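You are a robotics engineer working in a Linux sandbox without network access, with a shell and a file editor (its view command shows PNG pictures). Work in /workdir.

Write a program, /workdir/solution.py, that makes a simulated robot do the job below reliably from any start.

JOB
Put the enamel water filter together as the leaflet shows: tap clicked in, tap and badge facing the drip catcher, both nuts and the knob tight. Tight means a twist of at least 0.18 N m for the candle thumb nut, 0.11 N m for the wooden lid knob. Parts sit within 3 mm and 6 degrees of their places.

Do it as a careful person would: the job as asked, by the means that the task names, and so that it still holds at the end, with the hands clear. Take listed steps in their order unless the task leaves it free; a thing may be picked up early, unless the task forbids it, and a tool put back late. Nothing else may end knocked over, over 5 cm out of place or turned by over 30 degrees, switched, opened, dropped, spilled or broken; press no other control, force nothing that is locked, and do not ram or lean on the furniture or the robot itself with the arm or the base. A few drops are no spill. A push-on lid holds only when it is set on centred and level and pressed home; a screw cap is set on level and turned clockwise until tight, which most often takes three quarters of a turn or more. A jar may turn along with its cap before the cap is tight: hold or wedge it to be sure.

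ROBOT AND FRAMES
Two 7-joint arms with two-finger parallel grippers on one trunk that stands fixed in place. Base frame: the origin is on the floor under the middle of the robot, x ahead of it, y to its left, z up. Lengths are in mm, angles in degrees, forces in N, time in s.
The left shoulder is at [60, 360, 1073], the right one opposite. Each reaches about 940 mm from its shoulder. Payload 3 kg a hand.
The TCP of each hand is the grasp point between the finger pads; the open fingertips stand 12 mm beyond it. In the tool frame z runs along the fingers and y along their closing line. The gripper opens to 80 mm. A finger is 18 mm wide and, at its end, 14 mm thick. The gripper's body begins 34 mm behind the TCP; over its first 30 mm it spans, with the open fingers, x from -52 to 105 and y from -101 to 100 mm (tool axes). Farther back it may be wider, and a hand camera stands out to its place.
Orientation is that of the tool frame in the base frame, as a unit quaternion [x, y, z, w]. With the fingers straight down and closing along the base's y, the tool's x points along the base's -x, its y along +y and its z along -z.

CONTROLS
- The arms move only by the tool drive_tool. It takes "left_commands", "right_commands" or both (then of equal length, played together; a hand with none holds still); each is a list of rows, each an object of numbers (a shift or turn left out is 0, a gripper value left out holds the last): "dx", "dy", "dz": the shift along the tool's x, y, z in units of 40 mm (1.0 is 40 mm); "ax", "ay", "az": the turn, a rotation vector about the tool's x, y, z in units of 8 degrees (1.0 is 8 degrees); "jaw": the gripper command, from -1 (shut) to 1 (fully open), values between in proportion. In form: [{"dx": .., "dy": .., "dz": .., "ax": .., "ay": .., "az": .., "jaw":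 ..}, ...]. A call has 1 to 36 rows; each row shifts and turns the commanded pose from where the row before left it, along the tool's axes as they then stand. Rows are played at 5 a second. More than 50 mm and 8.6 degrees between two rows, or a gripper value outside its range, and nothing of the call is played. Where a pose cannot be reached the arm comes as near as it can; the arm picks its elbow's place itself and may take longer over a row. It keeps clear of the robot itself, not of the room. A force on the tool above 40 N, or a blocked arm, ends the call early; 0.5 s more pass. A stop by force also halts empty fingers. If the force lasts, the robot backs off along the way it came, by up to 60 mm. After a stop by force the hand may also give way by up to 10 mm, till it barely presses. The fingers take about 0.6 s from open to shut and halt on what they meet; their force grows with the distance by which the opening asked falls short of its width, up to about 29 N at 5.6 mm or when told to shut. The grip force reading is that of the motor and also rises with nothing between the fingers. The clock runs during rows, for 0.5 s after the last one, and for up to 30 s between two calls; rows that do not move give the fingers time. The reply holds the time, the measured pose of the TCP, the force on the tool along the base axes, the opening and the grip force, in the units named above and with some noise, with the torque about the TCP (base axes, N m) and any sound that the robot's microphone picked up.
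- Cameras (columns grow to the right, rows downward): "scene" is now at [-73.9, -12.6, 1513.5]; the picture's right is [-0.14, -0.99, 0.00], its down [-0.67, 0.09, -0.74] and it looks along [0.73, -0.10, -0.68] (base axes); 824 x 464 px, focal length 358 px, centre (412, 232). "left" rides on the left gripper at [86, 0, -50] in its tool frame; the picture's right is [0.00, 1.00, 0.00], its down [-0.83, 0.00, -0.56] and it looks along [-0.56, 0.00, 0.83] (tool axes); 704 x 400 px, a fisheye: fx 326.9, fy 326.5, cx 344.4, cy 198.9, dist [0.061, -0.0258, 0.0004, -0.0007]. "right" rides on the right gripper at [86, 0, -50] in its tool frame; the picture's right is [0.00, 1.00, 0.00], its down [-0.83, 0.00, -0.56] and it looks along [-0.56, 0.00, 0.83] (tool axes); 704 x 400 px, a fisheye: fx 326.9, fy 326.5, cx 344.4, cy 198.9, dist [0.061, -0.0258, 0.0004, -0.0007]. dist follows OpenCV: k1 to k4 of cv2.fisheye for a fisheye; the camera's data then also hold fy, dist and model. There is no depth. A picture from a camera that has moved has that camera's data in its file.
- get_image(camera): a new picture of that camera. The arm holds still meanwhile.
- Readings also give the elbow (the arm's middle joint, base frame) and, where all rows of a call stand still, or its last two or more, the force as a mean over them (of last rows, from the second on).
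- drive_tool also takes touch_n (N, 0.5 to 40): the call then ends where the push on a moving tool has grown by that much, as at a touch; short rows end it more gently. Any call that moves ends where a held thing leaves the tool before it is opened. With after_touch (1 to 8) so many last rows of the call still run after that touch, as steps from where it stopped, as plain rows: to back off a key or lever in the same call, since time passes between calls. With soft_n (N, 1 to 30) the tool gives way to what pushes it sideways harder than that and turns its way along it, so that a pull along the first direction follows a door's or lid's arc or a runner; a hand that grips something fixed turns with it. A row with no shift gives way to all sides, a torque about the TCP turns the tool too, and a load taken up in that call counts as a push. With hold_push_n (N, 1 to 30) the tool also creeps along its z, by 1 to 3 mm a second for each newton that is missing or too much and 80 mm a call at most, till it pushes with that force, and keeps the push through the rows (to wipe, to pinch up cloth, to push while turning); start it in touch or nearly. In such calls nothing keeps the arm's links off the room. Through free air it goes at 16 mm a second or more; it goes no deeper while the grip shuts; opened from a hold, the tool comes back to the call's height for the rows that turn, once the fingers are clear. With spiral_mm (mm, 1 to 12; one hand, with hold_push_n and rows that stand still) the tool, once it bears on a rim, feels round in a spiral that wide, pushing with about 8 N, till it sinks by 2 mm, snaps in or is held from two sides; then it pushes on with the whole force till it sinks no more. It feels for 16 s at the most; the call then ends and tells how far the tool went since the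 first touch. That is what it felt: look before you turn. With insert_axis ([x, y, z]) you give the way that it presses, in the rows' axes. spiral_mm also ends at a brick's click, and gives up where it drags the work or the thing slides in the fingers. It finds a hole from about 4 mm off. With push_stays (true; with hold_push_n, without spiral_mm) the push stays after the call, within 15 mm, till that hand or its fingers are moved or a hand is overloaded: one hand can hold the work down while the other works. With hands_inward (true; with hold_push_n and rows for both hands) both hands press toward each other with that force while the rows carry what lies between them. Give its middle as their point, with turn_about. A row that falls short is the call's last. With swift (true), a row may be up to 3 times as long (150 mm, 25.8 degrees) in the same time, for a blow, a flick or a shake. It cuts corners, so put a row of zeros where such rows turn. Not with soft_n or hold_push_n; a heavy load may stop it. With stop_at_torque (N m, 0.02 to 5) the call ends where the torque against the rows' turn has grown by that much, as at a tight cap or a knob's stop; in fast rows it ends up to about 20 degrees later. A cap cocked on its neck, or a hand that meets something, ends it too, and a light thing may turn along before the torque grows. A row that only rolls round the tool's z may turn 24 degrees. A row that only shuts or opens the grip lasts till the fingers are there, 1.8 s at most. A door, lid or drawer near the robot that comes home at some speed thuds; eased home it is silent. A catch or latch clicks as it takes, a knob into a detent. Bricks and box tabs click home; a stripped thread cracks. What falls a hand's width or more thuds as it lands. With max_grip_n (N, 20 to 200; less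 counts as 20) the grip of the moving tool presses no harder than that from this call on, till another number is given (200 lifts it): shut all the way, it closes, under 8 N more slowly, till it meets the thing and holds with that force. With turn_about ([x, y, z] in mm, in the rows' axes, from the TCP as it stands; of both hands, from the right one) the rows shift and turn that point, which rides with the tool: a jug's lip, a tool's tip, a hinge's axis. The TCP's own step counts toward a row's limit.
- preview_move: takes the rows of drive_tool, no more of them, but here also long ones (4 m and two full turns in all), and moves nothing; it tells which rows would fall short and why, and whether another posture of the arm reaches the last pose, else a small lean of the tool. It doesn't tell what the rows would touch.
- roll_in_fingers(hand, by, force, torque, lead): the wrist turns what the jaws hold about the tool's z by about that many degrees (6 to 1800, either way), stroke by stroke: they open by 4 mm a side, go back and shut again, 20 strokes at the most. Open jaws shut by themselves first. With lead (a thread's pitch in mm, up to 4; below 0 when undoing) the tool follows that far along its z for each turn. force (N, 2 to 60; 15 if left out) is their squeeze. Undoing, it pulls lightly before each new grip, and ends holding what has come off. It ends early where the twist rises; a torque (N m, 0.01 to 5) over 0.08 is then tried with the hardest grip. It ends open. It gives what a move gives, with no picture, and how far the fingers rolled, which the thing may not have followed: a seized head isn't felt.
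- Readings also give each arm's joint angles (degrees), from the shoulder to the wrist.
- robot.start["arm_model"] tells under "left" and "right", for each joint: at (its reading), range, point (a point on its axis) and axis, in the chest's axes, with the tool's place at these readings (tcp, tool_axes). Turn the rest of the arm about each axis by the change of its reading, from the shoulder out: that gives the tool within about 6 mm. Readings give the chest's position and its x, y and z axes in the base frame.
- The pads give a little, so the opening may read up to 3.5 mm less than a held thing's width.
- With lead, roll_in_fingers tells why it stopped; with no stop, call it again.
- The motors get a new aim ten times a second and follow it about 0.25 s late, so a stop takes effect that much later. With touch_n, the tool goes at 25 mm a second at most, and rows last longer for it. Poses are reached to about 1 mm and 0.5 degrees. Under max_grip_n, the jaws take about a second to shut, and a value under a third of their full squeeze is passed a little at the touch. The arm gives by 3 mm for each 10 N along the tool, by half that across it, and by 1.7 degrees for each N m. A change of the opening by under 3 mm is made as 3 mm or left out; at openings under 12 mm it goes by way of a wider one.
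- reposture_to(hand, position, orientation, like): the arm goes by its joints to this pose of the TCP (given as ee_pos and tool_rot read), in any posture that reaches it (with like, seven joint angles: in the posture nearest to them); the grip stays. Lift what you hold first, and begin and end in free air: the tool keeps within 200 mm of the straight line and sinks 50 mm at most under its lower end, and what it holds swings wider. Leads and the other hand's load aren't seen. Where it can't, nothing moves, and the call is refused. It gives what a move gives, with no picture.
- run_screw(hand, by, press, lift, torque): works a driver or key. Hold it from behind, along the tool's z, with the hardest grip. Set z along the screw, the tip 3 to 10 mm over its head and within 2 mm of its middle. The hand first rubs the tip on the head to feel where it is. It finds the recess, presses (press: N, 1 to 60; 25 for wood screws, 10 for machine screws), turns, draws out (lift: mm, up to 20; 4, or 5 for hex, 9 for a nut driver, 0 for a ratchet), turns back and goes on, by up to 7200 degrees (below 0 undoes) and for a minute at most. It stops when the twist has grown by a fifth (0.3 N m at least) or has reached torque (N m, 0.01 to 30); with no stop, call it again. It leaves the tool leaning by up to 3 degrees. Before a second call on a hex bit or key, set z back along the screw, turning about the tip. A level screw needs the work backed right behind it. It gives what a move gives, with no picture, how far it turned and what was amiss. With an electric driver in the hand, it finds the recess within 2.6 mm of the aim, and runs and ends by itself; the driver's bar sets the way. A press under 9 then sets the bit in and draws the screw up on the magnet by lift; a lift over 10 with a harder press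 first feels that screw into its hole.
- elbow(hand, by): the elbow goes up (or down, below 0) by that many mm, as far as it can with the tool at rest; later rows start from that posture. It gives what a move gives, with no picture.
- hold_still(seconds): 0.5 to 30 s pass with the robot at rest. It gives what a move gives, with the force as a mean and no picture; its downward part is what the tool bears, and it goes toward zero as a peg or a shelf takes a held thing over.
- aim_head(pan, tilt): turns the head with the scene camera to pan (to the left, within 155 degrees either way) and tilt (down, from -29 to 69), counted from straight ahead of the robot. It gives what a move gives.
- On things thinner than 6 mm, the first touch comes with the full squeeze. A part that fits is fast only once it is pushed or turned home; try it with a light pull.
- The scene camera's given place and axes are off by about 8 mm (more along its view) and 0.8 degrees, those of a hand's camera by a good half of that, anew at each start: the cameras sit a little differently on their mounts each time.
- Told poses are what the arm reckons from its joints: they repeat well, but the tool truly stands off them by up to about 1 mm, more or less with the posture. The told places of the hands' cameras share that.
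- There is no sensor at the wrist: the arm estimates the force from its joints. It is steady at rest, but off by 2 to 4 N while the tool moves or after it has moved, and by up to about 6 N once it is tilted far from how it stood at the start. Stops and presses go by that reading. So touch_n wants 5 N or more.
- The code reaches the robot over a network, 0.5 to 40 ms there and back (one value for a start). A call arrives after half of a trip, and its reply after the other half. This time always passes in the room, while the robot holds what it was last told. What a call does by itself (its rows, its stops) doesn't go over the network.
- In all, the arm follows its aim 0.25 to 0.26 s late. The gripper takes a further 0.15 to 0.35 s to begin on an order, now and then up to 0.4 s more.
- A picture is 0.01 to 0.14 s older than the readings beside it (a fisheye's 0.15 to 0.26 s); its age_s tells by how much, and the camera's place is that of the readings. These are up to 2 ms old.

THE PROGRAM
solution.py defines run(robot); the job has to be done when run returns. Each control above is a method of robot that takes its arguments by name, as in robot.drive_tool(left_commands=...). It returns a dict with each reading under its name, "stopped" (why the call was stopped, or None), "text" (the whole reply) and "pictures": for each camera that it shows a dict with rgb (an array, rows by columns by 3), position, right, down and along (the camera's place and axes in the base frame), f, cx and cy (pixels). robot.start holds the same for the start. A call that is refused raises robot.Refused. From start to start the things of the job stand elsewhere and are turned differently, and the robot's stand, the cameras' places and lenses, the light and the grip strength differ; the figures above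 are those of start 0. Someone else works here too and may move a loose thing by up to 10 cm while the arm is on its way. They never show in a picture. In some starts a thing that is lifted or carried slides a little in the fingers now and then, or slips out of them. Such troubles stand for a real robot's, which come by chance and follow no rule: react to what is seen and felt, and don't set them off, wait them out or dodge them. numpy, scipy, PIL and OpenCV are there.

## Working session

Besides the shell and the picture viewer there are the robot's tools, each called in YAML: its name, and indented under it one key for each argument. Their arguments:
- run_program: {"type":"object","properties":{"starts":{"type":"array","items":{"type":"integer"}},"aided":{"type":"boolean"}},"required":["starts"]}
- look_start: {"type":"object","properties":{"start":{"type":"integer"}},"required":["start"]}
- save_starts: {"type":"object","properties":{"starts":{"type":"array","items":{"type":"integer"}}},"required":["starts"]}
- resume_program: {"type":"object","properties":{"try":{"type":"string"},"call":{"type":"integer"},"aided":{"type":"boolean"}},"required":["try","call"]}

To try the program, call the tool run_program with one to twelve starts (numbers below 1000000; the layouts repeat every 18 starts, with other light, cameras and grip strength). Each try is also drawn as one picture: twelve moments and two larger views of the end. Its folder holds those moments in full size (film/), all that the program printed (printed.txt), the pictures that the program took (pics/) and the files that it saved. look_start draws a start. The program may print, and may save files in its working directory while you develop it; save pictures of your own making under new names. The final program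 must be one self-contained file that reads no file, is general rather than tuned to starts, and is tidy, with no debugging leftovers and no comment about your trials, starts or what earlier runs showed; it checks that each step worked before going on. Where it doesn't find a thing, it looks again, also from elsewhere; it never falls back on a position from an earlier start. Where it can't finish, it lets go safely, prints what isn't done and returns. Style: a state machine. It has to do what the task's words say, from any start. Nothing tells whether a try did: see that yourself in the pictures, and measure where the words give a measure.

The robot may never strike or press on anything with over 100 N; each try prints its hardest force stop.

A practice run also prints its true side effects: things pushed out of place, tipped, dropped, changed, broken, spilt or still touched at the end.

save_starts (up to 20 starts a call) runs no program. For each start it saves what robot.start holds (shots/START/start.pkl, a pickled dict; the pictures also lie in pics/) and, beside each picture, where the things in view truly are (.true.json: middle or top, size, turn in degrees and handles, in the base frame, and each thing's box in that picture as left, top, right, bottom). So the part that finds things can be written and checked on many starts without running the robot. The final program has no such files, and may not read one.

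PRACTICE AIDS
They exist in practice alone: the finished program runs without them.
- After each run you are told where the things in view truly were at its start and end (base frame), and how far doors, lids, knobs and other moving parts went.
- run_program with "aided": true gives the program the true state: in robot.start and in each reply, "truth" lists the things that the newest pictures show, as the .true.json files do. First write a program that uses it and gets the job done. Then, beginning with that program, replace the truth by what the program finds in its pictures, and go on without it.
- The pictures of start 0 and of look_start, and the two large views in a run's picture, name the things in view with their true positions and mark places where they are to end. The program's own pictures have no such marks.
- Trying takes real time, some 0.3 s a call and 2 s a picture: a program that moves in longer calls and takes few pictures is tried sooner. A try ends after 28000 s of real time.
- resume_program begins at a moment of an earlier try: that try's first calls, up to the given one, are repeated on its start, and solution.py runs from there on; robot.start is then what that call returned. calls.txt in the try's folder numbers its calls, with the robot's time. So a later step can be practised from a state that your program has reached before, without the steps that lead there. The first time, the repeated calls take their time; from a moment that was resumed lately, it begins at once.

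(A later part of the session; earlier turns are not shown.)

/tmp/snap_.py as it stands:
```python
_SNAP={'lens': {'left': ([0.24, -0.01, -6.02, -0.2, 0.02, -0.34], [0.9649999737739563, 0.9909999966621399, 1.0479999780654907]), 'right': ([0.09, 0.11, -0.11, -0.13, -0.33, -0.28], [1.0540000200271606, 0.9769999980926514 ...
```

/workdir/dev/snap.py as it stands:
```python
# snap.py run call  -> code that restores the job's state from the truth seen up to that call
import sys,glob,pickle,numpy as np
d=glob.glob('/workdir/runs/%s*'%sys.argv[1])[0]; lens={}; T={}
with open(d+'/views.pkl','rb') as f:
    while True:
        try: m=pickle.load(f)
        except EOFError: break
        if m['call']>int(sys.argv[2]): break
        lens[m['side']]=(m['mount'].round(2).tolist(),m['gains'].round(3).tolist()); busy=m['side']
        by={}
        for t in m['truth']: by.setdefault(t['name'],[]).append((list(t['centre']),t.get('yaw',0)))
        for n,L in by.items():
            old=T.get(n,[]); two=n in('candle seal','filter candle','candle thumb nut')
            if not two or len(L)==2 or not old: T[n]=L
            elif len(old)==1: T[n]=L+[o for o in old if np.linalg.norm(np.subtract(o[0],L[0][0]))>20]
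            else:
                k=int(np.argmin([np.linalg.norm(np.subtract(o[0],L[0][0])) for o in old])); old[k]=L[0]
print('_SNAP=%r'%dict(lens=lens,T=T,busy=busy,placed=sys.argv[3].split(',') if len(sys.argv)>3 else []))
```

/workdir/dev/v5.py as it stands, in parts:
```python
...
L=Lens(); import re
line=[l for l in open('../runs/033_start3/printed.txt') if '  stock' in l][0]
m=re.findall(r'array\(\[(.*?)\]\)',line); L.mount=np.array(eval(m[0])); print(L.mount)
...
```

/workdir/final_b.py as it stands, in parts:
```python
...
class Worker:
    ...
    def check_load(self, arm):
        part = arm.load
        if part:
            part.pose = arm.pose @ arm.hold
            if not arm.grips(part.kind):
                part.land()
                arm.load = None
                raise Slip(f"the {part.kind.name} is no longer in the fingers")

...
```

```bash
cd /workdir && cat src/b_view.py; 
```

```text
# ---------------------------------------------------------------- pictures

CAMERA_ON_TOOL = np.array([86.0, 0.0, -50.0])
CELL = 3.0
GRID = np.stack(np.meshgrid(np.arange(470, 1050, CELL), np.arange(-780, 780, CELL), TABLE, indexing="ij"), -1)[:, :, 0]
DARK, LIGHT, RED, BLUE, TEAL, WOOD, OFF_WOOD, PALE, ANY = range(9)
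CHANNELS = np.array([[-.33, -.33, -.33], [.33, .33, .33], [1, -.5, -.5], [-.7, -.3, 1],
                     [-1, .6, .4], [1, 0, -1], [-1, 0, 1], [1, 0, 0], [0, 0, 0]], np.float32)
HUES = {RED: (2, 15, 0.45), WOOD: (25, 14, 0.3), BLUE: (225, 22, 0.35), TEAL: (178, 22, 0.18)}


class Lens:
    """What has been learnt about one hand camera: its mount and its colour cast."""

    def __init__(self):
        self.mount = np.zeros(6)
        self.gains = np.ones(3, np.float32)


class View:
    """One picture of a hand camera, with the tool's pose and opening at that moment."""

    def __init__(self, picture, lens, tool, opening):
        self.rgb = np.asarray(picture["rgb"], np.float32)
        self.lens, self.tool, self.opening = lens, tool, opening
        u, _, vt = np.linalg.svd(np.array([picture[k] for k in ("right", "down", "along")], float))
        self.seat = Pose(CAMERA_ON_TOOL, tool.R.T @ (u @ vt).T)
        self.focal = np.array([picture["f"], picture.get("fy", picture["f"])], float)
        self.centre = np.array([picture["cx"], picture["cy"]], float)
        self.dist = np.array(picture["dist"], float)
        self.size = np.array(self.rgb.shape[1::-1])

    def masks(self):
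        """How much each pixel looks like each colour, from 0 to 1; the fingers look like none."""
        hsv = cv2.cvtColor(cv2.GaussianBlur(self.rgb * self.lens.gains, (0, 0), 0.8), cv2.COLOR_RGB2HSV)
        hue, saturation, value = cv2.split(hsv)
        masks = {colour: np.clip((width - np.abs(wrap(hue - middle))) / 4, 0, 1) * (value > 25)
                 * np.clip((saturation - least) / 0.1, 0, 1)
                 for colour, (middle, width, least) in HUES.items()}
        around = cv2.morphologyEx(value, cv2.MORPH_CLOSE, np.ones((25, 25), np.uint8))
        dark = np.clip((0.82 - value / (around + 1)) / 0.25, 0, 1) * (saturation < 0.45)
        masks[DARK] = cv2.morphologyEx(dark, cv2.MORPH_CLOSE, np.ones((7, 7), np.uint8))
        masks[PALE] = (cv2.blur(saturation, (5, 5)) < 0.085) & (value > 40)
        coarse = np.stack(np.meshgrid(*[np.arange(1.5, side, 4) for side in self.size]), -1)
        seen = cv2.resize(self.sees(self.pose.p + 500 * self.rays(coarse)).astype(np.uint8), self.size)
        return {colour: (mask * seen).astype(np.float32) for colour, mask in masks.items()}

    def overhead(self, colour, height):
        """A colour's mask as seen from straight above, on a level plane over the table."""
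        return self.sample(self.masks[colour], self.project(GRID + Z * height))

    def share(self, colour, points):
        """The share of the points that look like a colour."""
        return self.sample(self.masks[colour], self.project(points)).mean()

    def balance(self):
        """Sets the lens's gains so that the table comes out grey."""
        patch = np.stack(np.meshgrid(np.arange(560, 950, 8), np.arange(-400, 600, 8), TABLE), -1)[:, :, 0]
        colours = self.sample(self.rgb, self.project(patch))[self.sees(patch)]
        table = np.median(colours[np.ptp(colours, axis=1) < 0.25 * colours.max(1)], 0)
        self.lens.gains = (table.mean() / table).astype(np.float32)

    @property
    def pose(self):
        return self.tool @ self.seat @ Pose(self.lens.mount[:3], turn(self.lens.mount[3:]))

    def _stretch(self, angle):
        k, a = self.dist, angle * angle
        return 1 + a * (k[0] + a * (k[1] + a * (k[2] + a * k[3])))

    def project(self, points):
        q = self.pose.inverse()(points)
        r = np.maximum(np.hypot(q[..., 0], q[..., 1]), 1e-9)
        angle = np.minimum(np.arctan2(r, q[..., 2]), 1.5)
        return self.centre + self.focal * q[..., :2] * (angle * self._stretch(angle) / r)[..., None]

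    def rays(self, pixels):
        xy = (np.asarray(pixels, float) - self.centre) / self.focal
        r = angle = np.linalg.norm(xy, axis=-1)
        for _ in range(8):
            angle = r / self._stretch(angle)
        local = np.concatenate([unit(xy) * np.sin(angle)[..., None], np.cos(angle)[..., None]], -1)
        return local @ self.pose.R.T

    def on_plane(self, pixels, z):
        rays, eye = self.rays(pixels), self.pose.p
        return eye + rays * ((z - eye[2]) / np.minimum(rays[..., 2], -1e-3))[..., None]

    def sample(self, image, pixels):
        grid = np.asarray(pixels, np.float32)
        rows = grid.reshape(-1, grid.shape[-2], 2)
        out = cv2.remap(image, rows, None, cv2.INTER_LINEAR, borderMode=cv2.BORDER_REPLICATE)
        return out.reshape(grid.shape[:-1] + image.shape[2:])

    def sees(self, points, screens=()):
        """Which points are in the picture, behind no finger and no cup (foot, radius, height)."""
        points = np.asarray(points, float)
        pixels, eye = self.project(points), self.pose.p
        seen = np.all((pixels > 3) & (pixels < self.size - 4), -1)
        seen &= np.linalg.norm((pixels - self.centre) / self.focal, axis=-1) < 1.08
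        to_tool = self.tool.inverse()
        start, span = to_tool(eye), (points - eye) @ self.tool.R
        span = np.where(np.abs(span) < 1e-9, 1e-9, span)
        half = self.opening / 2
        for side in (1, -1):
            for low, high in (([-10.5, half - 1.5, -9], [10.5, half + 17, 13.5]),
                              ([-13, half + 3, -36], [13, half + 30, -5]), ([-20, 0, -90], [20, 103, -33])):
                ends = (np.array([low, high]) * [1, side, 1] - start) / span[..., None, :]
                enter, leave = ends.min(-2).max(-1), ends.max(-2).min(-1)
                seen &= ~((enter < leave) & (enter < 1) & (leave > 0))
        span = points - eye
        rise = np.where(np.abs(span[..., 2]) < 1e-9, 1e-9, span[..., 2])
        for foot, radius, height in screens:
            off = eye - foot
            a, b = dot(span[..., :2], span[..., :2]) + 1e-9, span[..., :2] @ off[:2]
            root = b * b - a * (off[:2] @ off[:2] - radius ** 2)
            near, far = ((-b + s * np.sqrt(np.maximum(root, 0))) / a for s in (-1, 1))
            floor = -off[2] / rise
            hidden = (near < floor) & (floor < far) & (0 < floor) & (floor < 0.99)
            for share in (near, far):
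                hidden |= (np.abs(off[2] + share * rise - height / 2) < height / 2) & (0 < share) & (share < 0.99)
            seen &= ~(hidden & (root > 0))
        return seen


# ---------------------------------------------------------------- edge models

class Shape:
    """The edges of a part in its own frame.

    An outline lies between two faces and counts where just one of them shows. A mark
    lies on one face. The named colour channel is higher inside the edge than outside.
    cups (foot, radius, height) are the part's upright round walls, which hide what is behind them.
    """

    def __init__(self, *cups):
        self.rows, self.cups = np.zeros((0, 15)), cups

    def screens(self, pose):
        return [(pose(foot), radius, height) for foot, radius, height in self.cups]

    def _add(self, points, tangents, first, second, fillet, channel, outline):
        vectors = np.broadcast_arrays(points, unit(tangents), first, second)
        numbers = np.tile([fillet, channel, outline], (len(points), 1))
        self.rows = np.vstack([self.rows, np.hstack(vectors + (numbers,))])
        return self

    @staticmethod
    def _circle(radius, z, count):
        out = heading(np.arange(count) * 360.0 / count)
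        return out * radius + Z * z, np.cross(Z, out), out

    def rim(self, radius, z, up, channel, fillet=0.0, count=48):
        """Outline of a cylinder's upper (up=1) or lower (up=-1) end."""
        points, tangents, out = self._circle(radius - fillet, z - up * fillet, count)
        return self._add(points, tangents, up * Z, out, fillet, channel, True)

    def ring(self, radius, z, outward, channel, fillet=0.0, count=48):
        """A circle seen from above; its outside is outward (1) or inward (-1)."""
        points, tangents, out = self._circle(radius, z, count)
        return self._add(points, tangents, Z, outward * out, fillet, channel, False)

    @staticmethod
    def _line(a, b, step):
        a, b = np.array(a, float), np.array(b, float)
        count = max(2, round(np.linalg.norm(b - a) / step))
        return a + np.outer((np.arange(count) + 0.5) / count, b - a), b - a

    def rod(self, a, b, radius, channel, step=3.0):
        """Both flanks of a round bar."""
        points, tangent = self._line(a, b, step)
        for side in (1, -1):
            self._add(points, side * tangent, 0 * Z, 0 * Z, radius, channel, False)
        return self

    def mark(self, a, b, face, outward, channel, step=3.0):
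        return self._add(*self._line(a, b, step), face, outward, 0.0, channel, False)

    def loop(self, points, faces, channel):
        """A closed mark through points that run anticlockwise as seen from the faces' side."""
        tangents = np.roll(points, -1, 0) - np.roll(points, 1, 0)
        return self._add(points, tangents, faces, unit(np.cross(tangents, faces)), 0.0, channel, False)

    def box(self, low, high, channel, fillet=0.0, step=4.0, skip=()):
        """Outline of a box, without the edges of the faces in skip, given as (axis, side)."""
        ends = np.array([np.add(low, fillet), np.subtract(high, fillet)])
        for along, sides in itertools.product(range(3), itertools.product((0, 1), repeat=2)):
            faces = list(zip([k for k in range(3) if k != along], sides))
            if any(face in skip for face in faces):
                continue
            a, b = ends.copy()
            for axis, side in faces:
                a[axis] = b[axis] = ends[side, axis]
            normals = [np.eye(3)[axis] * (2 * side - 1) for axis, side in faces]
            self._add(*self._line(a, b, step), *normals, fillet, channel, True)
        return self

    def join(self, other, pose=Pose([0, 0, 0])):
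        rows = other.rows.copy()
        rows[:, :12] = (rows[:, :12].reshape(-1, 3) @ pose.R.T).reshape(-1, 12)
        rows[:, :3] += pose.p
        self.rows = np.vstack([self.rows, rows])
        return self

    def contour(self, eye):
        """Points, outward normals and channels of the edges as seen from eye (own frame)."""
        points, tangents, first, second = (self.rows[:, k:k + 3] for k in (0, 3, 6, 9))
        fillet, channel, outline = self.rows[:, 12], self.rows[:, 13], self.rows[:, 14] > 0
        sight = unit(eye - points)
        a, b = dot(first, sight), dot(second, sight)
        shown = np.where(outline, a * b < 0, (a > 0.12) | ~first.any(1))
        normals = unit(np.cross(tangents, sight))
        hint = np.where(outline[:, None], first + second, second)
        normals *= np.where(dot(normals, hint) < 0, -1, 1)[:, None]
        across = np.cross(tangents, normals)
        lean = fillet / np.maximum(np.abs(dot(across, eye - points)), fillet + 1e-6)
        across *= np.sign(dot(across, sight))[:, None]
        touch = normals * np.sqrt(1 - lean ** 2)[:, None] + across * lean[:, None]
        points = points + touch * fillet[:, None]
        return points[shown], normals[shown], channel[shown].astype(int)


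class Match:
    """The edges of a shape found in one view, each within reach pixels of its model point.

    Where the shape is nearer than the fingers, pixels count as they would at the fingers.
    """

    def __init__(self, shape, pose, view, reach, screens=()):
        points, normals, channel = shape.contour(pose.inverse()(view.pose.p))
        if pose is not view.tool:
            seen = view.sees(pose(points), [*screens, *shape.screens(pose)])
            points, normals, channel = points[seen], normals[seen], channel[seen]
        self.view, self.expected = view, len(points)
        self.points, self.pixels, self.normals = np.zeros((0, 3)), np.zeros((0, 2)), np.zeros((0, 2))
        if not self.expected:
            return
        pixels = view.project(pose(points))
        along = np.cross(normals @ pose.R.T, unit(pose(points) - view.pose.p))
        tangent = unit(view.project(pose(points) + 0.1 * along) - pixels)
        outward = tangent[:, ::-1] * [1, -1]
        outward *= np.sign(dot(outward, view.project(pose(points + 0.1 * normals)) - pixels))[:, None]
        outward *= np.maximum(100 / np.linalg.norm(pose(points) - view.pose.p, axis=1), 1)[:, None]
        steps = np.arange(-reach - 2.0, reach + 2.1, 0.5)
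        line = pixels[:, None] + steps[None, :, None] * outward[:, None]
        strips = [view.sample(view.rgb, line + s * tangent[:, None]) for s in (-1, 0, 1)]
        colours = np.mean(strips, 0) * view.lens.gains
        fall = -2 * ndimage.gaussian_filter1d(colours, 1.4, axis=1, order=1, mode="nearest")
        strength = np.where((channel == ANY)[:, None], np.linalg.norm(fall, axis=2) / 1.7,
                            dot(fall, CHANNELS[channel][:, None]))
        score = strength * np.exp(-0.5 * (steps / (reach + 1.0)) ** 2)
        peaks = (strength >= np.roll(strength, 1, 1)) & (strength >= np.roll(strength, -1, 1))
        score[~peaks | (np.abs(steps) > reach)] = 0
        best, each = np.clip(score.argmax(1), 1, len(steps) - 2), np.arange(len(points))
        before, peak, after = (strength[each, best + k] for k in (-1, 0, 1))
        offset = steps[best] + 0.25 * (before - after) / np.minimum(before - 2 * peak + after, -1e-6)
        found = (score.max(1) > 0) & (peak > 1.5 + 0.012 * colours.mean((1, 2)))
        self.points, self.normals = points[found], (outward / dot(outward, outward)[:, None])[found]
        self.pixels = (pixels + offset[:, None] * outward)[found]

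    def errors(self, pose):
        return dot(self.view.project(pose(self.points)) - self.pixels, self.normals)

    def slopes(self, pose, about):
        """How the errors change as the shape is nudged: shifted, and turned about a point."""
        points = pose(self.points)
        pixels = self.view.project(points[:, None] + 0.01 * np.vstack([np.zeros(3), np.eye(3)]))
        shift = dot(pixels[:, 1:] - pixels[:, :1], self.normals[:, None]) / 0.01
        return np.hstack([shift, np.radians(np.cross(points - about, shift))])


class Fit:
    """A fitted pose; support is the share of the expected edge points that lie on an edge."""

    def __init__(self, pose, matches):
        self.pose = pose
        self.expected = sum(m.expected for m in matches)
        self.hits = sum(int(np.sum(np.abs(m.errors(pose)) < 1.2)) for m in matches)
        self.support = self.hits / max(self.expected, 1)
        self.merit = self.hits - 0.5 * self.expected

    @property
    def good(self):
        return self.support > 0.6 and self.hits >= 12


def robust_step(slopes, errors, scale, values, spread):
    """One Gauss-Newton step that makes little of errors beyond scale."""
    weighted = slopes / (1 + (errors / scale) ** 2)[:, None]
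    prior = 1 / np.asarray(spread, float) ** 2
    return -np.linalg.solve(weighted.T @ slopes + np.diag(prior), weighted.T @ errors + prior * values)


SLIDE = (50, 50, 0, 0, 0, 0)
SLIDE_TURN = (50, 50, 0, 0, 0, 50)


def fit(shape, pose, views, spread=SLIDE, reaches=(10, 5, 2.5, 2), screens=(), frame=None):
    """Moves pose until the shape's edges lie on those of the views.

    spread tells how far each shift (mm) and turn (degrees) in frame is likely to go; 0 holds it.
    """
    frame = frame or Pose(pose.p)
    free, step, matches = np.flatnonzero(spread), np.zeros(6), []
    for reach in reaches:
        matches = [Match(shape, pose.nudged(step, frame), view, reach, screens) for view in views]
        if sum(len(m.points) for m in matches) < 6:
            break
        for scale in (reach, reach / 2, reach / 4):
            moved = pose.nudged(step, frame)
            slopes = np.vstack([m.slopes(moved, frame(step[:3])) for m in matches])
            slopes = (slopes.reshape(-1, 3) @ frame.R).reshape(-1, 6)[:, free]
            errors = np.concatenate([m.errors(moved) for m in matches])
            step[free] += robust_step(slopes, errors, scale, step[free], np.array(spread)[free])
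    return Fit(pose.nudged(step, frame), matches)
```

```bash
cd /workdir && ls runs | wc -l && grep -H -o "the [a-z ]* is no longer in the fingers\|the [a-z ]* does not find its thread\|cannot find the .*\|Not done.*" runs/*/printed.txt | sed 's#runs/##; s#/printed.txt##' | awk -F: '{a[$1]=a[$1] "|" $2} END{for(k in a) print k, a[k]}' | sed 's/ is no longer in the fingers//g; s/the //g' | sort | cut -c1-200 | tail -70
```

```text
200
033_start3 |Not done
034_start3 |Not done
035_start3 |cannot find candle seal|cannot find candle seal|cannot find candle seal|cannot find candle seal|cannot find candle seal|Not done
036_start3 |Not done
039_start3 |Not done
041_start3 |lid
042_start0 |Not done
042_start6 |cannot find stand|cannot find stand|cannot find stand|cannot find stand|cannot find stand, tap|Not done
044_start0 |drip catcher
044_start10 |Not done
045_start11 |cannot find top chamber, tap|cannot find top chamber, tap|cannot find top chamber, tap|cannot find top chamber, tap|cannot find top chamber, tap|Not done
047_start11 |candle seal|tank
047_start49 |Not done
051_start74 |tank
054_start101 |lid
054_start74 |cannot find top chamber|cannot find top chamber|cannot find top chamber|cannot find top chamber|cannot find top chamber|Not done
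054_start92 |lid
054_start96 |cannot find tap|cannot find tap|cannot find tap|cannot find tap|cannot find tap|Not done
056_start102 |Not done
056_start105 |tank|filter candle
056_start111 |lid
057_start102 |filter candle|Not done
057_start126 |lid knob|lid knob
057_start131 |tank
057_start135 |lid knob
061_start1013 |filter candle|Not done
061_start1015 |filter candle|Not done
061_start1016 |lid|lid|lid
061_start1017 |lid
063_start2013 |lid knob
063_start2021 |drip catcher|filter candle|Not done
067_start2021 |Not done
072_start1013 |filter candle
072_start2021 |tank
074_start3007 |lid knob|lid knob does not find its thread|lid knob does not find its thread|lid knob
074_start3008 |filter candle
074_start3011 |candle seal|Not done
074_start3017 |drip catcher
```

```bash
cd /workdir && cat res.sh dev/x14.py dev/x15.py; cat dev/debug.py; ls dev
```

```text
#!/bin/sh
# res.sh run call placed [experiment]
cd /workdir; python3 dev/snap.py $1 $2 $3 > /tmp/snap_.py; ./mk.sh dev/debug.py /tmp/snap_.py $4
_old_restore=_restore
def _restore(job):
    T={}
    for t in job.arms[0].robot.get_image(camera='scene')['truth']: T.setdefault(t['name'],[]).append((t['centre'],t['yaw']))
    for n in ('oak filter stand','drip catcher','enamel tank','enamel top chamber','enamel lid','wooden lid knob','push-in tap','tap rest'):
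        if n in T: _SNAP['T'][n]=T[n]
    d=np.array(_SNAP['T']['enamel top chamber'][0][0])-[707,20,966]
    for n in ('candle seal','filter candle','candle thumb nut'): _SNAP['T'][n]=[(np.array(c)+d,y) for c,y in _SNAP['T'][n]]
    _bi.print(_SNAP['T']['enamel lid'],d); _old_restore(job)
def experiment(job):
    job.fit_knob=lambda:None
    job.run()
def run(robot):
    a=Arm(robot,'right'); print(a.pose.p,a.opening,[l for l in robot.start['text'].splitlines() if l.startswith(('stopped','heard'))])
    a.jaws(80); a.move(hand(at_height(a.pose.p,1090),hand_angles(a.pose)[0]),hand([685,-5,1086],0)); a.rest()
    r=robot.get_image(camera='right')
    for t in r['truth']:
        if 'seal' in t['name']: _bi.print(t['name'],t['centre'],t['tilt'])


# ======== debugging aids (development only)
import time as _time
np.set_printoptions(suppress=True, precision=1, linewidth=200)
_NAMES={STAND:'oak filter stand',CATCHER:'drip catcher',TANK:'enamel tank',CHAMBER:'enamel top',TAP:'push-in tap',CANDLE:'filter candle',FALLEN_CANDLE:'filter candle',LID:'enamel lid',SEAL:'candle seal',NUT:'candle thumb nut',KNOB:'wooden lid knob'}
_S={'truth':[],'calls':0,'t':0,'pic':0}
class _Robot:
    def __init__(s,r): s.r=r; s.start=r.start; s.Refused=r.Refused
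    def __getattr__(s,n):
        def f(**k):
            _S['calls']+=1
            rep=getattr(s.r,n)(**k)
            if 'time' in rep: _S['t']=rep['time']
            if n=='get_image': _S['truth']=rep.get('truth',[]); _S['pic']=_S['calls']
            for l in rep['text'].splitlines():
                if l.startswith('heard'): _log('   ',l)
            if rep.get('stopped') and 'as much as was asked' not in rep['stopped'] and 'torque' not in rep['stopped']: _log('    STOP',rep['stopped'][:110])
            return rep
        return f
import builtins as _bi
def _log(*a):
    with open('log.txt','a') as f: _bi.print('%4d %4.0f'%(_S['calls'],_S['t']),*a,file=f)
def print(*a): _log('!!',*a); _bi.print(_S['calls'],' '.join(map(str,a))[:110])
def _true(kind,pose):
    c=[t for t in _S['truth'] if t['name'].startswith(_NAMES.get(kind,'??'))]
    if not c: return ''
    mid=pose(Z*(42 if kind is TAP else kind.height/2))
    t=min(c,key=lambda t:np.linalg.norm(mid-t['centre']))
    return 'err %s'%(mid-t['centre'])+('' if kind.round and not kind.mark else ' yaw %.1f'%wrap(pose.yaw-t['yaw']-90))+(' tilt %s'%t['tilt'] if t['tilt'] and kind is not TAP else '')
def _hand(p): y,l=hand_angles(p); return '%s yaw %.0f lean %.0f'%(p.p.round(),y,np.linalg.norm(l))
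def _wrap(cls,name,after=None,before=None):
    f=getattr(cls,name)
    def g(self,*a,**k):
        if before: before(self,*a,**k)
        r=f(self,*a,**k)
        if after: after(r,self,*a,**k)
        return r
    g.__name__=name; setattr(cls,name,g)
_last=[None]
for _n in 'take_stock stand_up place_stand place_catcher place_tank fit_tap place_chamber place_seals place_candles fit_nuts square_up place_lid fit_knob finish recover'.split():
    def _b(self,_n=_n):
        if _last[0]!=_n: _log('==',_n)
        _last[0]=_n
    _wrap(Job,_n,before=_b)
_quiet=[0]
_wrap(Scene,'notice',before=lambda *a:_quiet.__setitem__(0,1),after=lambda *a:_quiet.__setitem__(0,0))
_wrap(Scene,'sight_on_base',before=lambda *a:_quiet.append(_quiet[0]) or _quiet.__setitem__(0,1),after=lambda r,s,part,v:(_quiet.__setitem__(0,_quiet.pop()),_log('    see',part.kind.name,'%d/%d'%(r.hits,r.expected),r.pose.p,'tilt %.1f'%r.pose.tilt,_true(part.kind,r.pose))))
_wrap(Scene,'take_stock',before=lambda *a:_quiet.__setitem__(0,1),after=lambda r,s,v:(_quiet.__setitem__(0,0),_log('  stock missing',[p.kind.name for p in r])))
_wrap(Scene,'sight',after=lambda r,s,part,views,*a,**k:_quiet[0] or _log('    see',part.kind.name,'%d/%d'%(r.hits,r.expected),r.pose.p,'tilt %.1f'%r.pose.tilt if r.pose.tilt>.05 else '',_true(part.kind,r.pose)))
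_wrap(Scene,'search',after=lambda r,s,part,views,*a,**k:(len(views)>1 and not (r and part.source)) or _log('    search',part.kind.name,r,k,part.pose.p,'tilt %.1f'%part.pose.tilt,_true(part.kind,part.pose)))
_wrap(Scene,'find_yaw',after=lambda r,s,part,views:_log('    yaw',part.kind.name,r,'%.1f'%part.pose.yaw,_true(part.kind,part.pose)))
_wrap(Scene,'follow_turn',after=lambda r,s,pot,part,sh,views:_log('    turn',pot.kind.name,r,'%.1f'%pot.pose.yaw,(lambda f:'%d/%d'%(f.hits,f.expected))(fit(sh,part.pose,views,(1,1,1.5,0,0,0),(3,2),s.screens(part))),_true(pot.kind,pot.pose)))
_wrap(Job,'aim_tap',after=lambda r,s,arm:_log('   aim',r.p,'socket',(r@arm.hold@s.scene.tap.place.inverse()).p-s.scene.tank.pose.p,_true(TANK,s.scene.tank.pose),_true(TAP,arm.load.pose)))
_wrap(Planner,'transfer',after=lambda r,s,part,*a,**k:k.get('start') or _log('  plan',part.kind.name,*(('%.1f'%r.cost,r.arm.side,_hand(part.pose@r.grip),'->',_hand(r.goal@r.grip)) if r else ('NONE',))))
_wrap(Planner,'route',after=lambda r,s,arm,t:arm.load and _log('   route',' '.join('%d,%d,%d'%tuple(p.p) for p in [arm.aim]+(r or []))))
_wrap(Planner,'stand_target',after=lambda r,s:_log('  target',r.p,round(r.yaw),[p.kind.name for p in s.in_way(r)]))
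_wrap(Worker,'lower',after=lambda r,s,arm,*a:_log('   lowered to %.1f above'%r,arm.pose.p,'F',arm.force,'open',arm.opening))
def _held(r,s,arm,v):
    k=arm.load.kind; g=min(k.grips,key=lambda g:g.distance_to(arm.hold.inverse())+g.angle_to(arm.hold.inverse())); d=arm.hold@g; f=fit(k.held,arm.load.pose,[v],(.01,0,0,0,0,0),(2,),s.scene.screens(arm.load))
    _log('    hold',k.name,r,'%d/%d'%(f.hits,f.expected),d.p,Rotation.from_matrix(d.R).as_rotvec(degrees=True),_true(k,arm.load.pose))
_wrap(Worker,'check_hold',after=_held)
_wrap(Job,'confirm',after=lambda r,s,part,*a:_log('   confirm',part.kind.name,r))
_wrap(Job,'push_home',after=lambda r,s,arm,*a:_log('   pushed',r,arm.pose.p,arm.force))
def _pots():
    return ' '.join('%s %d'%(t['name'][-4:],t['yaw']+90) for t in _S['truth'] if t['centre'][2]>800 and t['name'][:6]=='enamel' or t['centre'][2]>1000)
_wrap(Job,'stroke',after=lambda r,s,arm,part,d,P:(r>.12 and _S['truth'] and arm.look(),_log('   stroke %d P%d -> %d twist %.2f'%(d,P,s.turned[part],r),arm.pose.p[2],_pots() if r>.12 else '')))
_wrap(Arm,'press',after=lambda r,s,rows,*a,**k:len(rows)==5 and _log('   pressed',k,s.pose.p,s.force))
_wrap(Job,'square_up',after=lambda r,s:_log('   facing %.1f %.1f'%(s.facing(s.scene.tank),s.facing(s.scene.chamber)),_pots()))
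import pickle as _pk
def _keep(r,s):
    with open('views.pkl','ab') as f: _pk.dump(dict(call=_S['calls'],side=s.side,p=s.pose.p,R=s.pose.R,opening=s.opening,joints=s.joints,mount=s.lens.mount,gains=s.lens.gains,truth=_S['truth']),f)
_wrap(Arm,'look',after=_keep)
def _restore(job):
    sc=job.scene; used={}; sc.calibrated=True
    for arm in job.arms:
        m,g=_SNAP['lens'][arm.side]; arm.lens.mount,arm.lens.gains=np.array(m),np.array(g,np.float32)
        if arm.side==_SNAP['busy']: job.busy=arm
    def true(p):
        L=[v for n,v in _SNAP['T'].items() if n.startswith(_NAMES[p.kind])][0]; L=sorted(L,key=lambda t:t[0][2])
        k=used[p.kind]=used.get(p.kind,-1)+1; c,y=L[min(k,len(L)-1)]
        return Pose.level(np.array(c)-Z*(42 if p.kind is TAP else p.kind.height/2),y+90)
    names=dict(catcher=sc.catcher,tank=sc.tank,tap=sc.tap,chamber=sc.chamber,s0=sc.seals[0],s1=sc.seals[1],c0=sc.candles[0],c1=sc.candles[1],n0=sc.nuts[0],n1=sc.nuts[1],lid=sc.lid,knob=sc.knob)
    sc.stand.pose=true(sc.stand); job.target=sc.stand.pose; P=_SNAP['placed']
    if P and P[0].startswith('-'): P=list(names)[:list(names).index(P[0][1:])+1]
    for n,p in names.items():
        if n in P:
            p.set(Pose.level(at_height(true(p).p,p.goal.p[2]),[v for k,v in _SNAP['T'].items() if k.startswith(_NAMES[p.kind])][0][0][1]+90) if n in('tank','chamber','lid') else p.goal,True)
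            if p.kind in (NUT,KNOB): job.tight.add(p)
        else: p.pose=true(p); p.pose=Pose(at_height(p.pose.p,TABLE),p.pose.R)
    c,y=_SNAP['T']['tap rest'][0]; sc.rest.pose=Pose.level(at_height(c,TABLE),y+90)@Pose([8,0,0])
    sc.bare=(GRID[...,0]>535)&(GRID[...,1]>-520)
def run(robot):
    r=_Robot(robot)
    if '_SNAP' in globals(): r.start=robot.hold_still(seconds=0.5)
    job=Job(r)
    try:
        if '_SNAP' in globals():
            _restore(job); first=[job.take_stock]; job.take_stock=lambda:(job.__dict__.pop('take_stock'),job.place_stand)[1]
        experiment(job) if 'experiment' in globals() else job.run()
    finally: _log('end; cpu %.0f s'%_time.process_time())
ba.py
base.py
cal.py
debug.py
dev_.py
dry.py
e1.py
e2.py
e3.py
e4.py
fk.py
fresh.py
geo.py
hist.py
j6.py
k.py
last.py
lib.py
m1.pkl
m1.py
m2.py
m3.py
m4.py
meas.py
off.py
p1.py
pad.py
pad2.py
pad3.py
pics.py
routes.py
s1.py
s2.py
s3.py
s4.py
s5.py
sheet.py
show.py
snap.py
sub.py
t1.py
t10.py
t102.py
t103.py
t104.py
t105.py
t106.py
t107.py
t108.py
t109.py
t11.py
t110.py
t12.py
t13.py
t2.py
t20.py
t21.py
t22.py
t3.py
t4.py
t49.py
t5.py
t6.py
t7.py
t8.py
t9.py
t_c.py
t_common.py
t_lean.py
t_lean2.py
t_pick.py
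t_seat.py
t_tap.py
t_tap2.py
taphold.py
tcan.py
tch.py
tmark.py
tmark2.py
tnut.py
tstock.py
unused.py
v1.py
v10.py
v11.py
v12.py
v13.py
v14.py
v15.py
v2.py
v3.py
v4.py
v5.py
v6.py
v7.py
v8.py
v9.py
x1.py
x10.py
x11.py
x12.py
x13.py
x14.py
x15.py
x2.py
x3.py
x4.py
x5.py
x6.py
x7.py
x8.py
x9.py
x_early.py
zoom.py
```

```bash
cd /workdir && cat dev/pics.py dev/snap.py dev/zoom.py; sed -n '985,1075p' runs/074_start3007/calls.txt | cut -c1-110 | grep -n "get_image" | head -30; grep -c get_image runs/074_start3007/calls.txt; head -995 runs/074_start3007/calls.txt | grep -c get_image; cat runs/074_start3007/printed.txt | tail -5
```

```text
# pics.py run lo hi [cols] : sheet of the program's own pictures
import sys,glob,os,json,cv2,numpy as np
d=glob.glob('/workdir/runs/%s*'%sys.argv[1])[0]+'/pics/'
if ',' in sys.argv[2]: keep=lambda n:n in map(int,sys.argv[2].split(','))
else: keep=lambda n:int(sys.argv[2])<=n<=int(sys.argv[3])
F=[f for f in sorted(glob.glob(d+'*.png'),key=lambda f:int(os.path.basename(f).split('_')[0])) if keep(int(os.path.basename(f).split('_')[0]))]
cols=int(sys.argv[4]) if len(sys.argv)>4 else 3; W=1260//cols; H=W*400//704; ims=[]
for f in F:
    im=cv2.resize(cv2.imread(f),(W,H),interpolation=cv2.INTER_AREA); p=json.load(open(f[:-4]+'.json'))['position']
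    cv2.putText(im,'%s %d,%d,%d'%(os.path.basename(f)[:-4],*p),(4,14),0,0.45,(0,255,255),1); ims.append(im)
while len(ims)%cols: ims.append(ims[0]*0)
cv2.imwrite('/workdir/pics/o.png',np.vstack([np.hstack(ims[i:i+cols]) for i in range(0,len(ims),cols)]))
# snap.py run call  -> code that restores the job's state from the truth seen up to that call
import sys,glob,pickle,numpy as np
d=glob.glob('/workdir/runs/%s*'%sys.argv[1])[0]; lens={}; T={}
with open(d+'/views.pkl','rb') as f:
    while True:
        try: m=pickle.load(f)
        except EOFError: break
        if m['call']>int(sys.argv[2]): break
        lens[m['side']]=(m['mount'].round(2).tolist(),m['gains'].round(3).tolist()); busy=m['side']
        by={}
        for t in m['truth']: by.setdefault(t['name'],[]).append((list(t['centre']),t.get('yaw',0)))
        for n,L in by.items():
            old=T.get(n,[]); two=n in('candle seal','filter candle','candle thumb nut')
            if not two or len(L)==2 or not old: T[n]=L
            elif len(old)==1: T[n]=L+[o for o in old if np.linalg.norm(np.subtract(o[0],L[0][0]))>20]
            else:
                k=int(np.argmin([np.linalg.norm(np.subtract(o[0],L[0][0])) for o in old])); old[k]=L[0]
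print('_SNAP=%r'%dict(lens=lens,T=T,busy=busy,placed=sys.argv[3].split(',') if len(sys.argv)>3 else []))
import sys
from PIL import Image, ImageDraw
# usage: zoom.py out scale file x0 y0 x1 y1 [file x0 y0 x1 y1 ...]   (coordinates in the picture turned by 180 deg)
out=sys.argv[1]; sc=int(sys.argv[2]); a=sys.argv[3:]
ims=[]
for i in range(0,len(a),5):
    im=Image.open(a[i]).convert('RGB').rotate(180); b=tuple(map(int,a[i+1:i+5]))
    c=im.crop(b).resize(((b[2]-b[0])*sc,(b[3]-b[1])*sc),Image.BICUBIC); d=ImageDraw.Draw(c)
    for x in range((b[0]+9)//10*10,b[2],10):
        X=(x-b[0]+.5)*sc; d.line([X,0,X,6],fill='yellow')
        if x%20==0: d.text((X-8,7),str(x),fill='yellow')
    for y in range((b[1]+9)//10*10,b[3],10):
        Y=(y-b[1]+.5)*sc; d.line([0,Y,6,Y],fill='yellow')
        if y%20==0: d.text((8,Y-5),str(y),fill='yellow')
    ims.append(c)
W=2000;x=y=h=0;pos=[]
for c in ims:
    if x+c.width>W and x: x=0;y+=h+4;h=0
    pos.append((x,y));x+=c.width+4;h=max(h,c.height)
S=Image.new('RGB',(max(p[0]+c.width for p,c in zip(pos,ims)),y+h))
for p,c in zip(pos,ims):S.paste(c,p)
S.save(out)
11:995 1689.9 s get_image
14:998 1693.5 s get_image
17:1001 1697.2 s get_image
22:1006 1703.2 s get_image
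26:1010 1708.4 s get_image
29:1013 1712.0 s get_image
34:1018 1718.6 s get_image
37:1021 1721.1 s get_image
41:1025 1725.0 s get_image
44:1028 1727.5 s get_image
50:1034 1736.7 s get_image
54:1038 1744.6 s get_image
63:1047 1762.0 s get_image
68:1052 1766.0 s get_image
73:1057 1772.9 s get_image
76:1060 1790.8 s get_image
79:1063 1808.7 s get_image
82:1066 1811.3 s get_image
89:1073 1820.1 s get_image
161
89
fit_knob: the lid knob is no longer in the fingers
fit_knob: the lid knob does not find its thread
fit_knob: the lid knob does not find its thread
recover: the lid knob is no longer in the fingers
The water filter is put together.
```

```bash
cd /workdir && ls runs/074_start3007/pics | sed -n '170,215p' | grep png | tr '\n' ' '; python3 dev/pics.py 074_start3007 87,88,89,96,97,98,99,100,101 0 3
```

```text
1285_right.png 1293_right.png 1296_right.png 1299_right.png 1307_left.png 1311_left.png 1314_left.png 1319_right.png 1322_right.png 1325_right.png 1330_right.png 1333_right.png 1337_right.png 1340_right.png 1345_right.png 1349_right.png 134_left.png 1356_right.png 1362_right.png 1367_right.png 141_left.png 1497_right.png 1500_right.png 
```

View /workdir/pics/o.png

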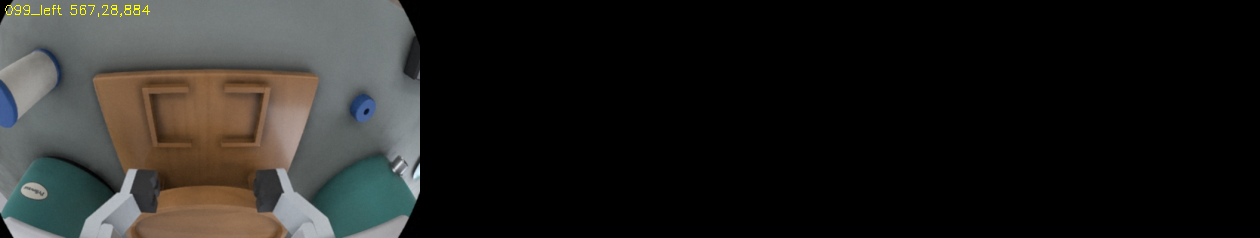

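```bash
cd /workdir && L=$(ls runs/074_start3007/pics/*.png | xargs -n1 basename | sort -n | sed -n '90,110p' | tr '\n' ' '); echo $L; N=$(ls runs/074_start3007/pics/*.png | xargs -n1 basename | sort -n | sed -n '91,92p;100,106p' | cut -d_ -f1 | tr '\n' ',' | sed 's/,$//'); python3 dev/pics.py 074_start3007 $N 0 3
```

```text
1040_right.png 1044_right.png 1057_left.png 1060_left.png 1063_left.png 1068_right.png 1072_right.png 1075_right.png 1080_right.png 1083_right.png 1087_right.png 1090_right.png 1096_right.png 1100_right.png 1109_right.png 1114_right.png 1119_right.png 1123_right.png 1126_right.png 1129_right.png 1136_right.png
```

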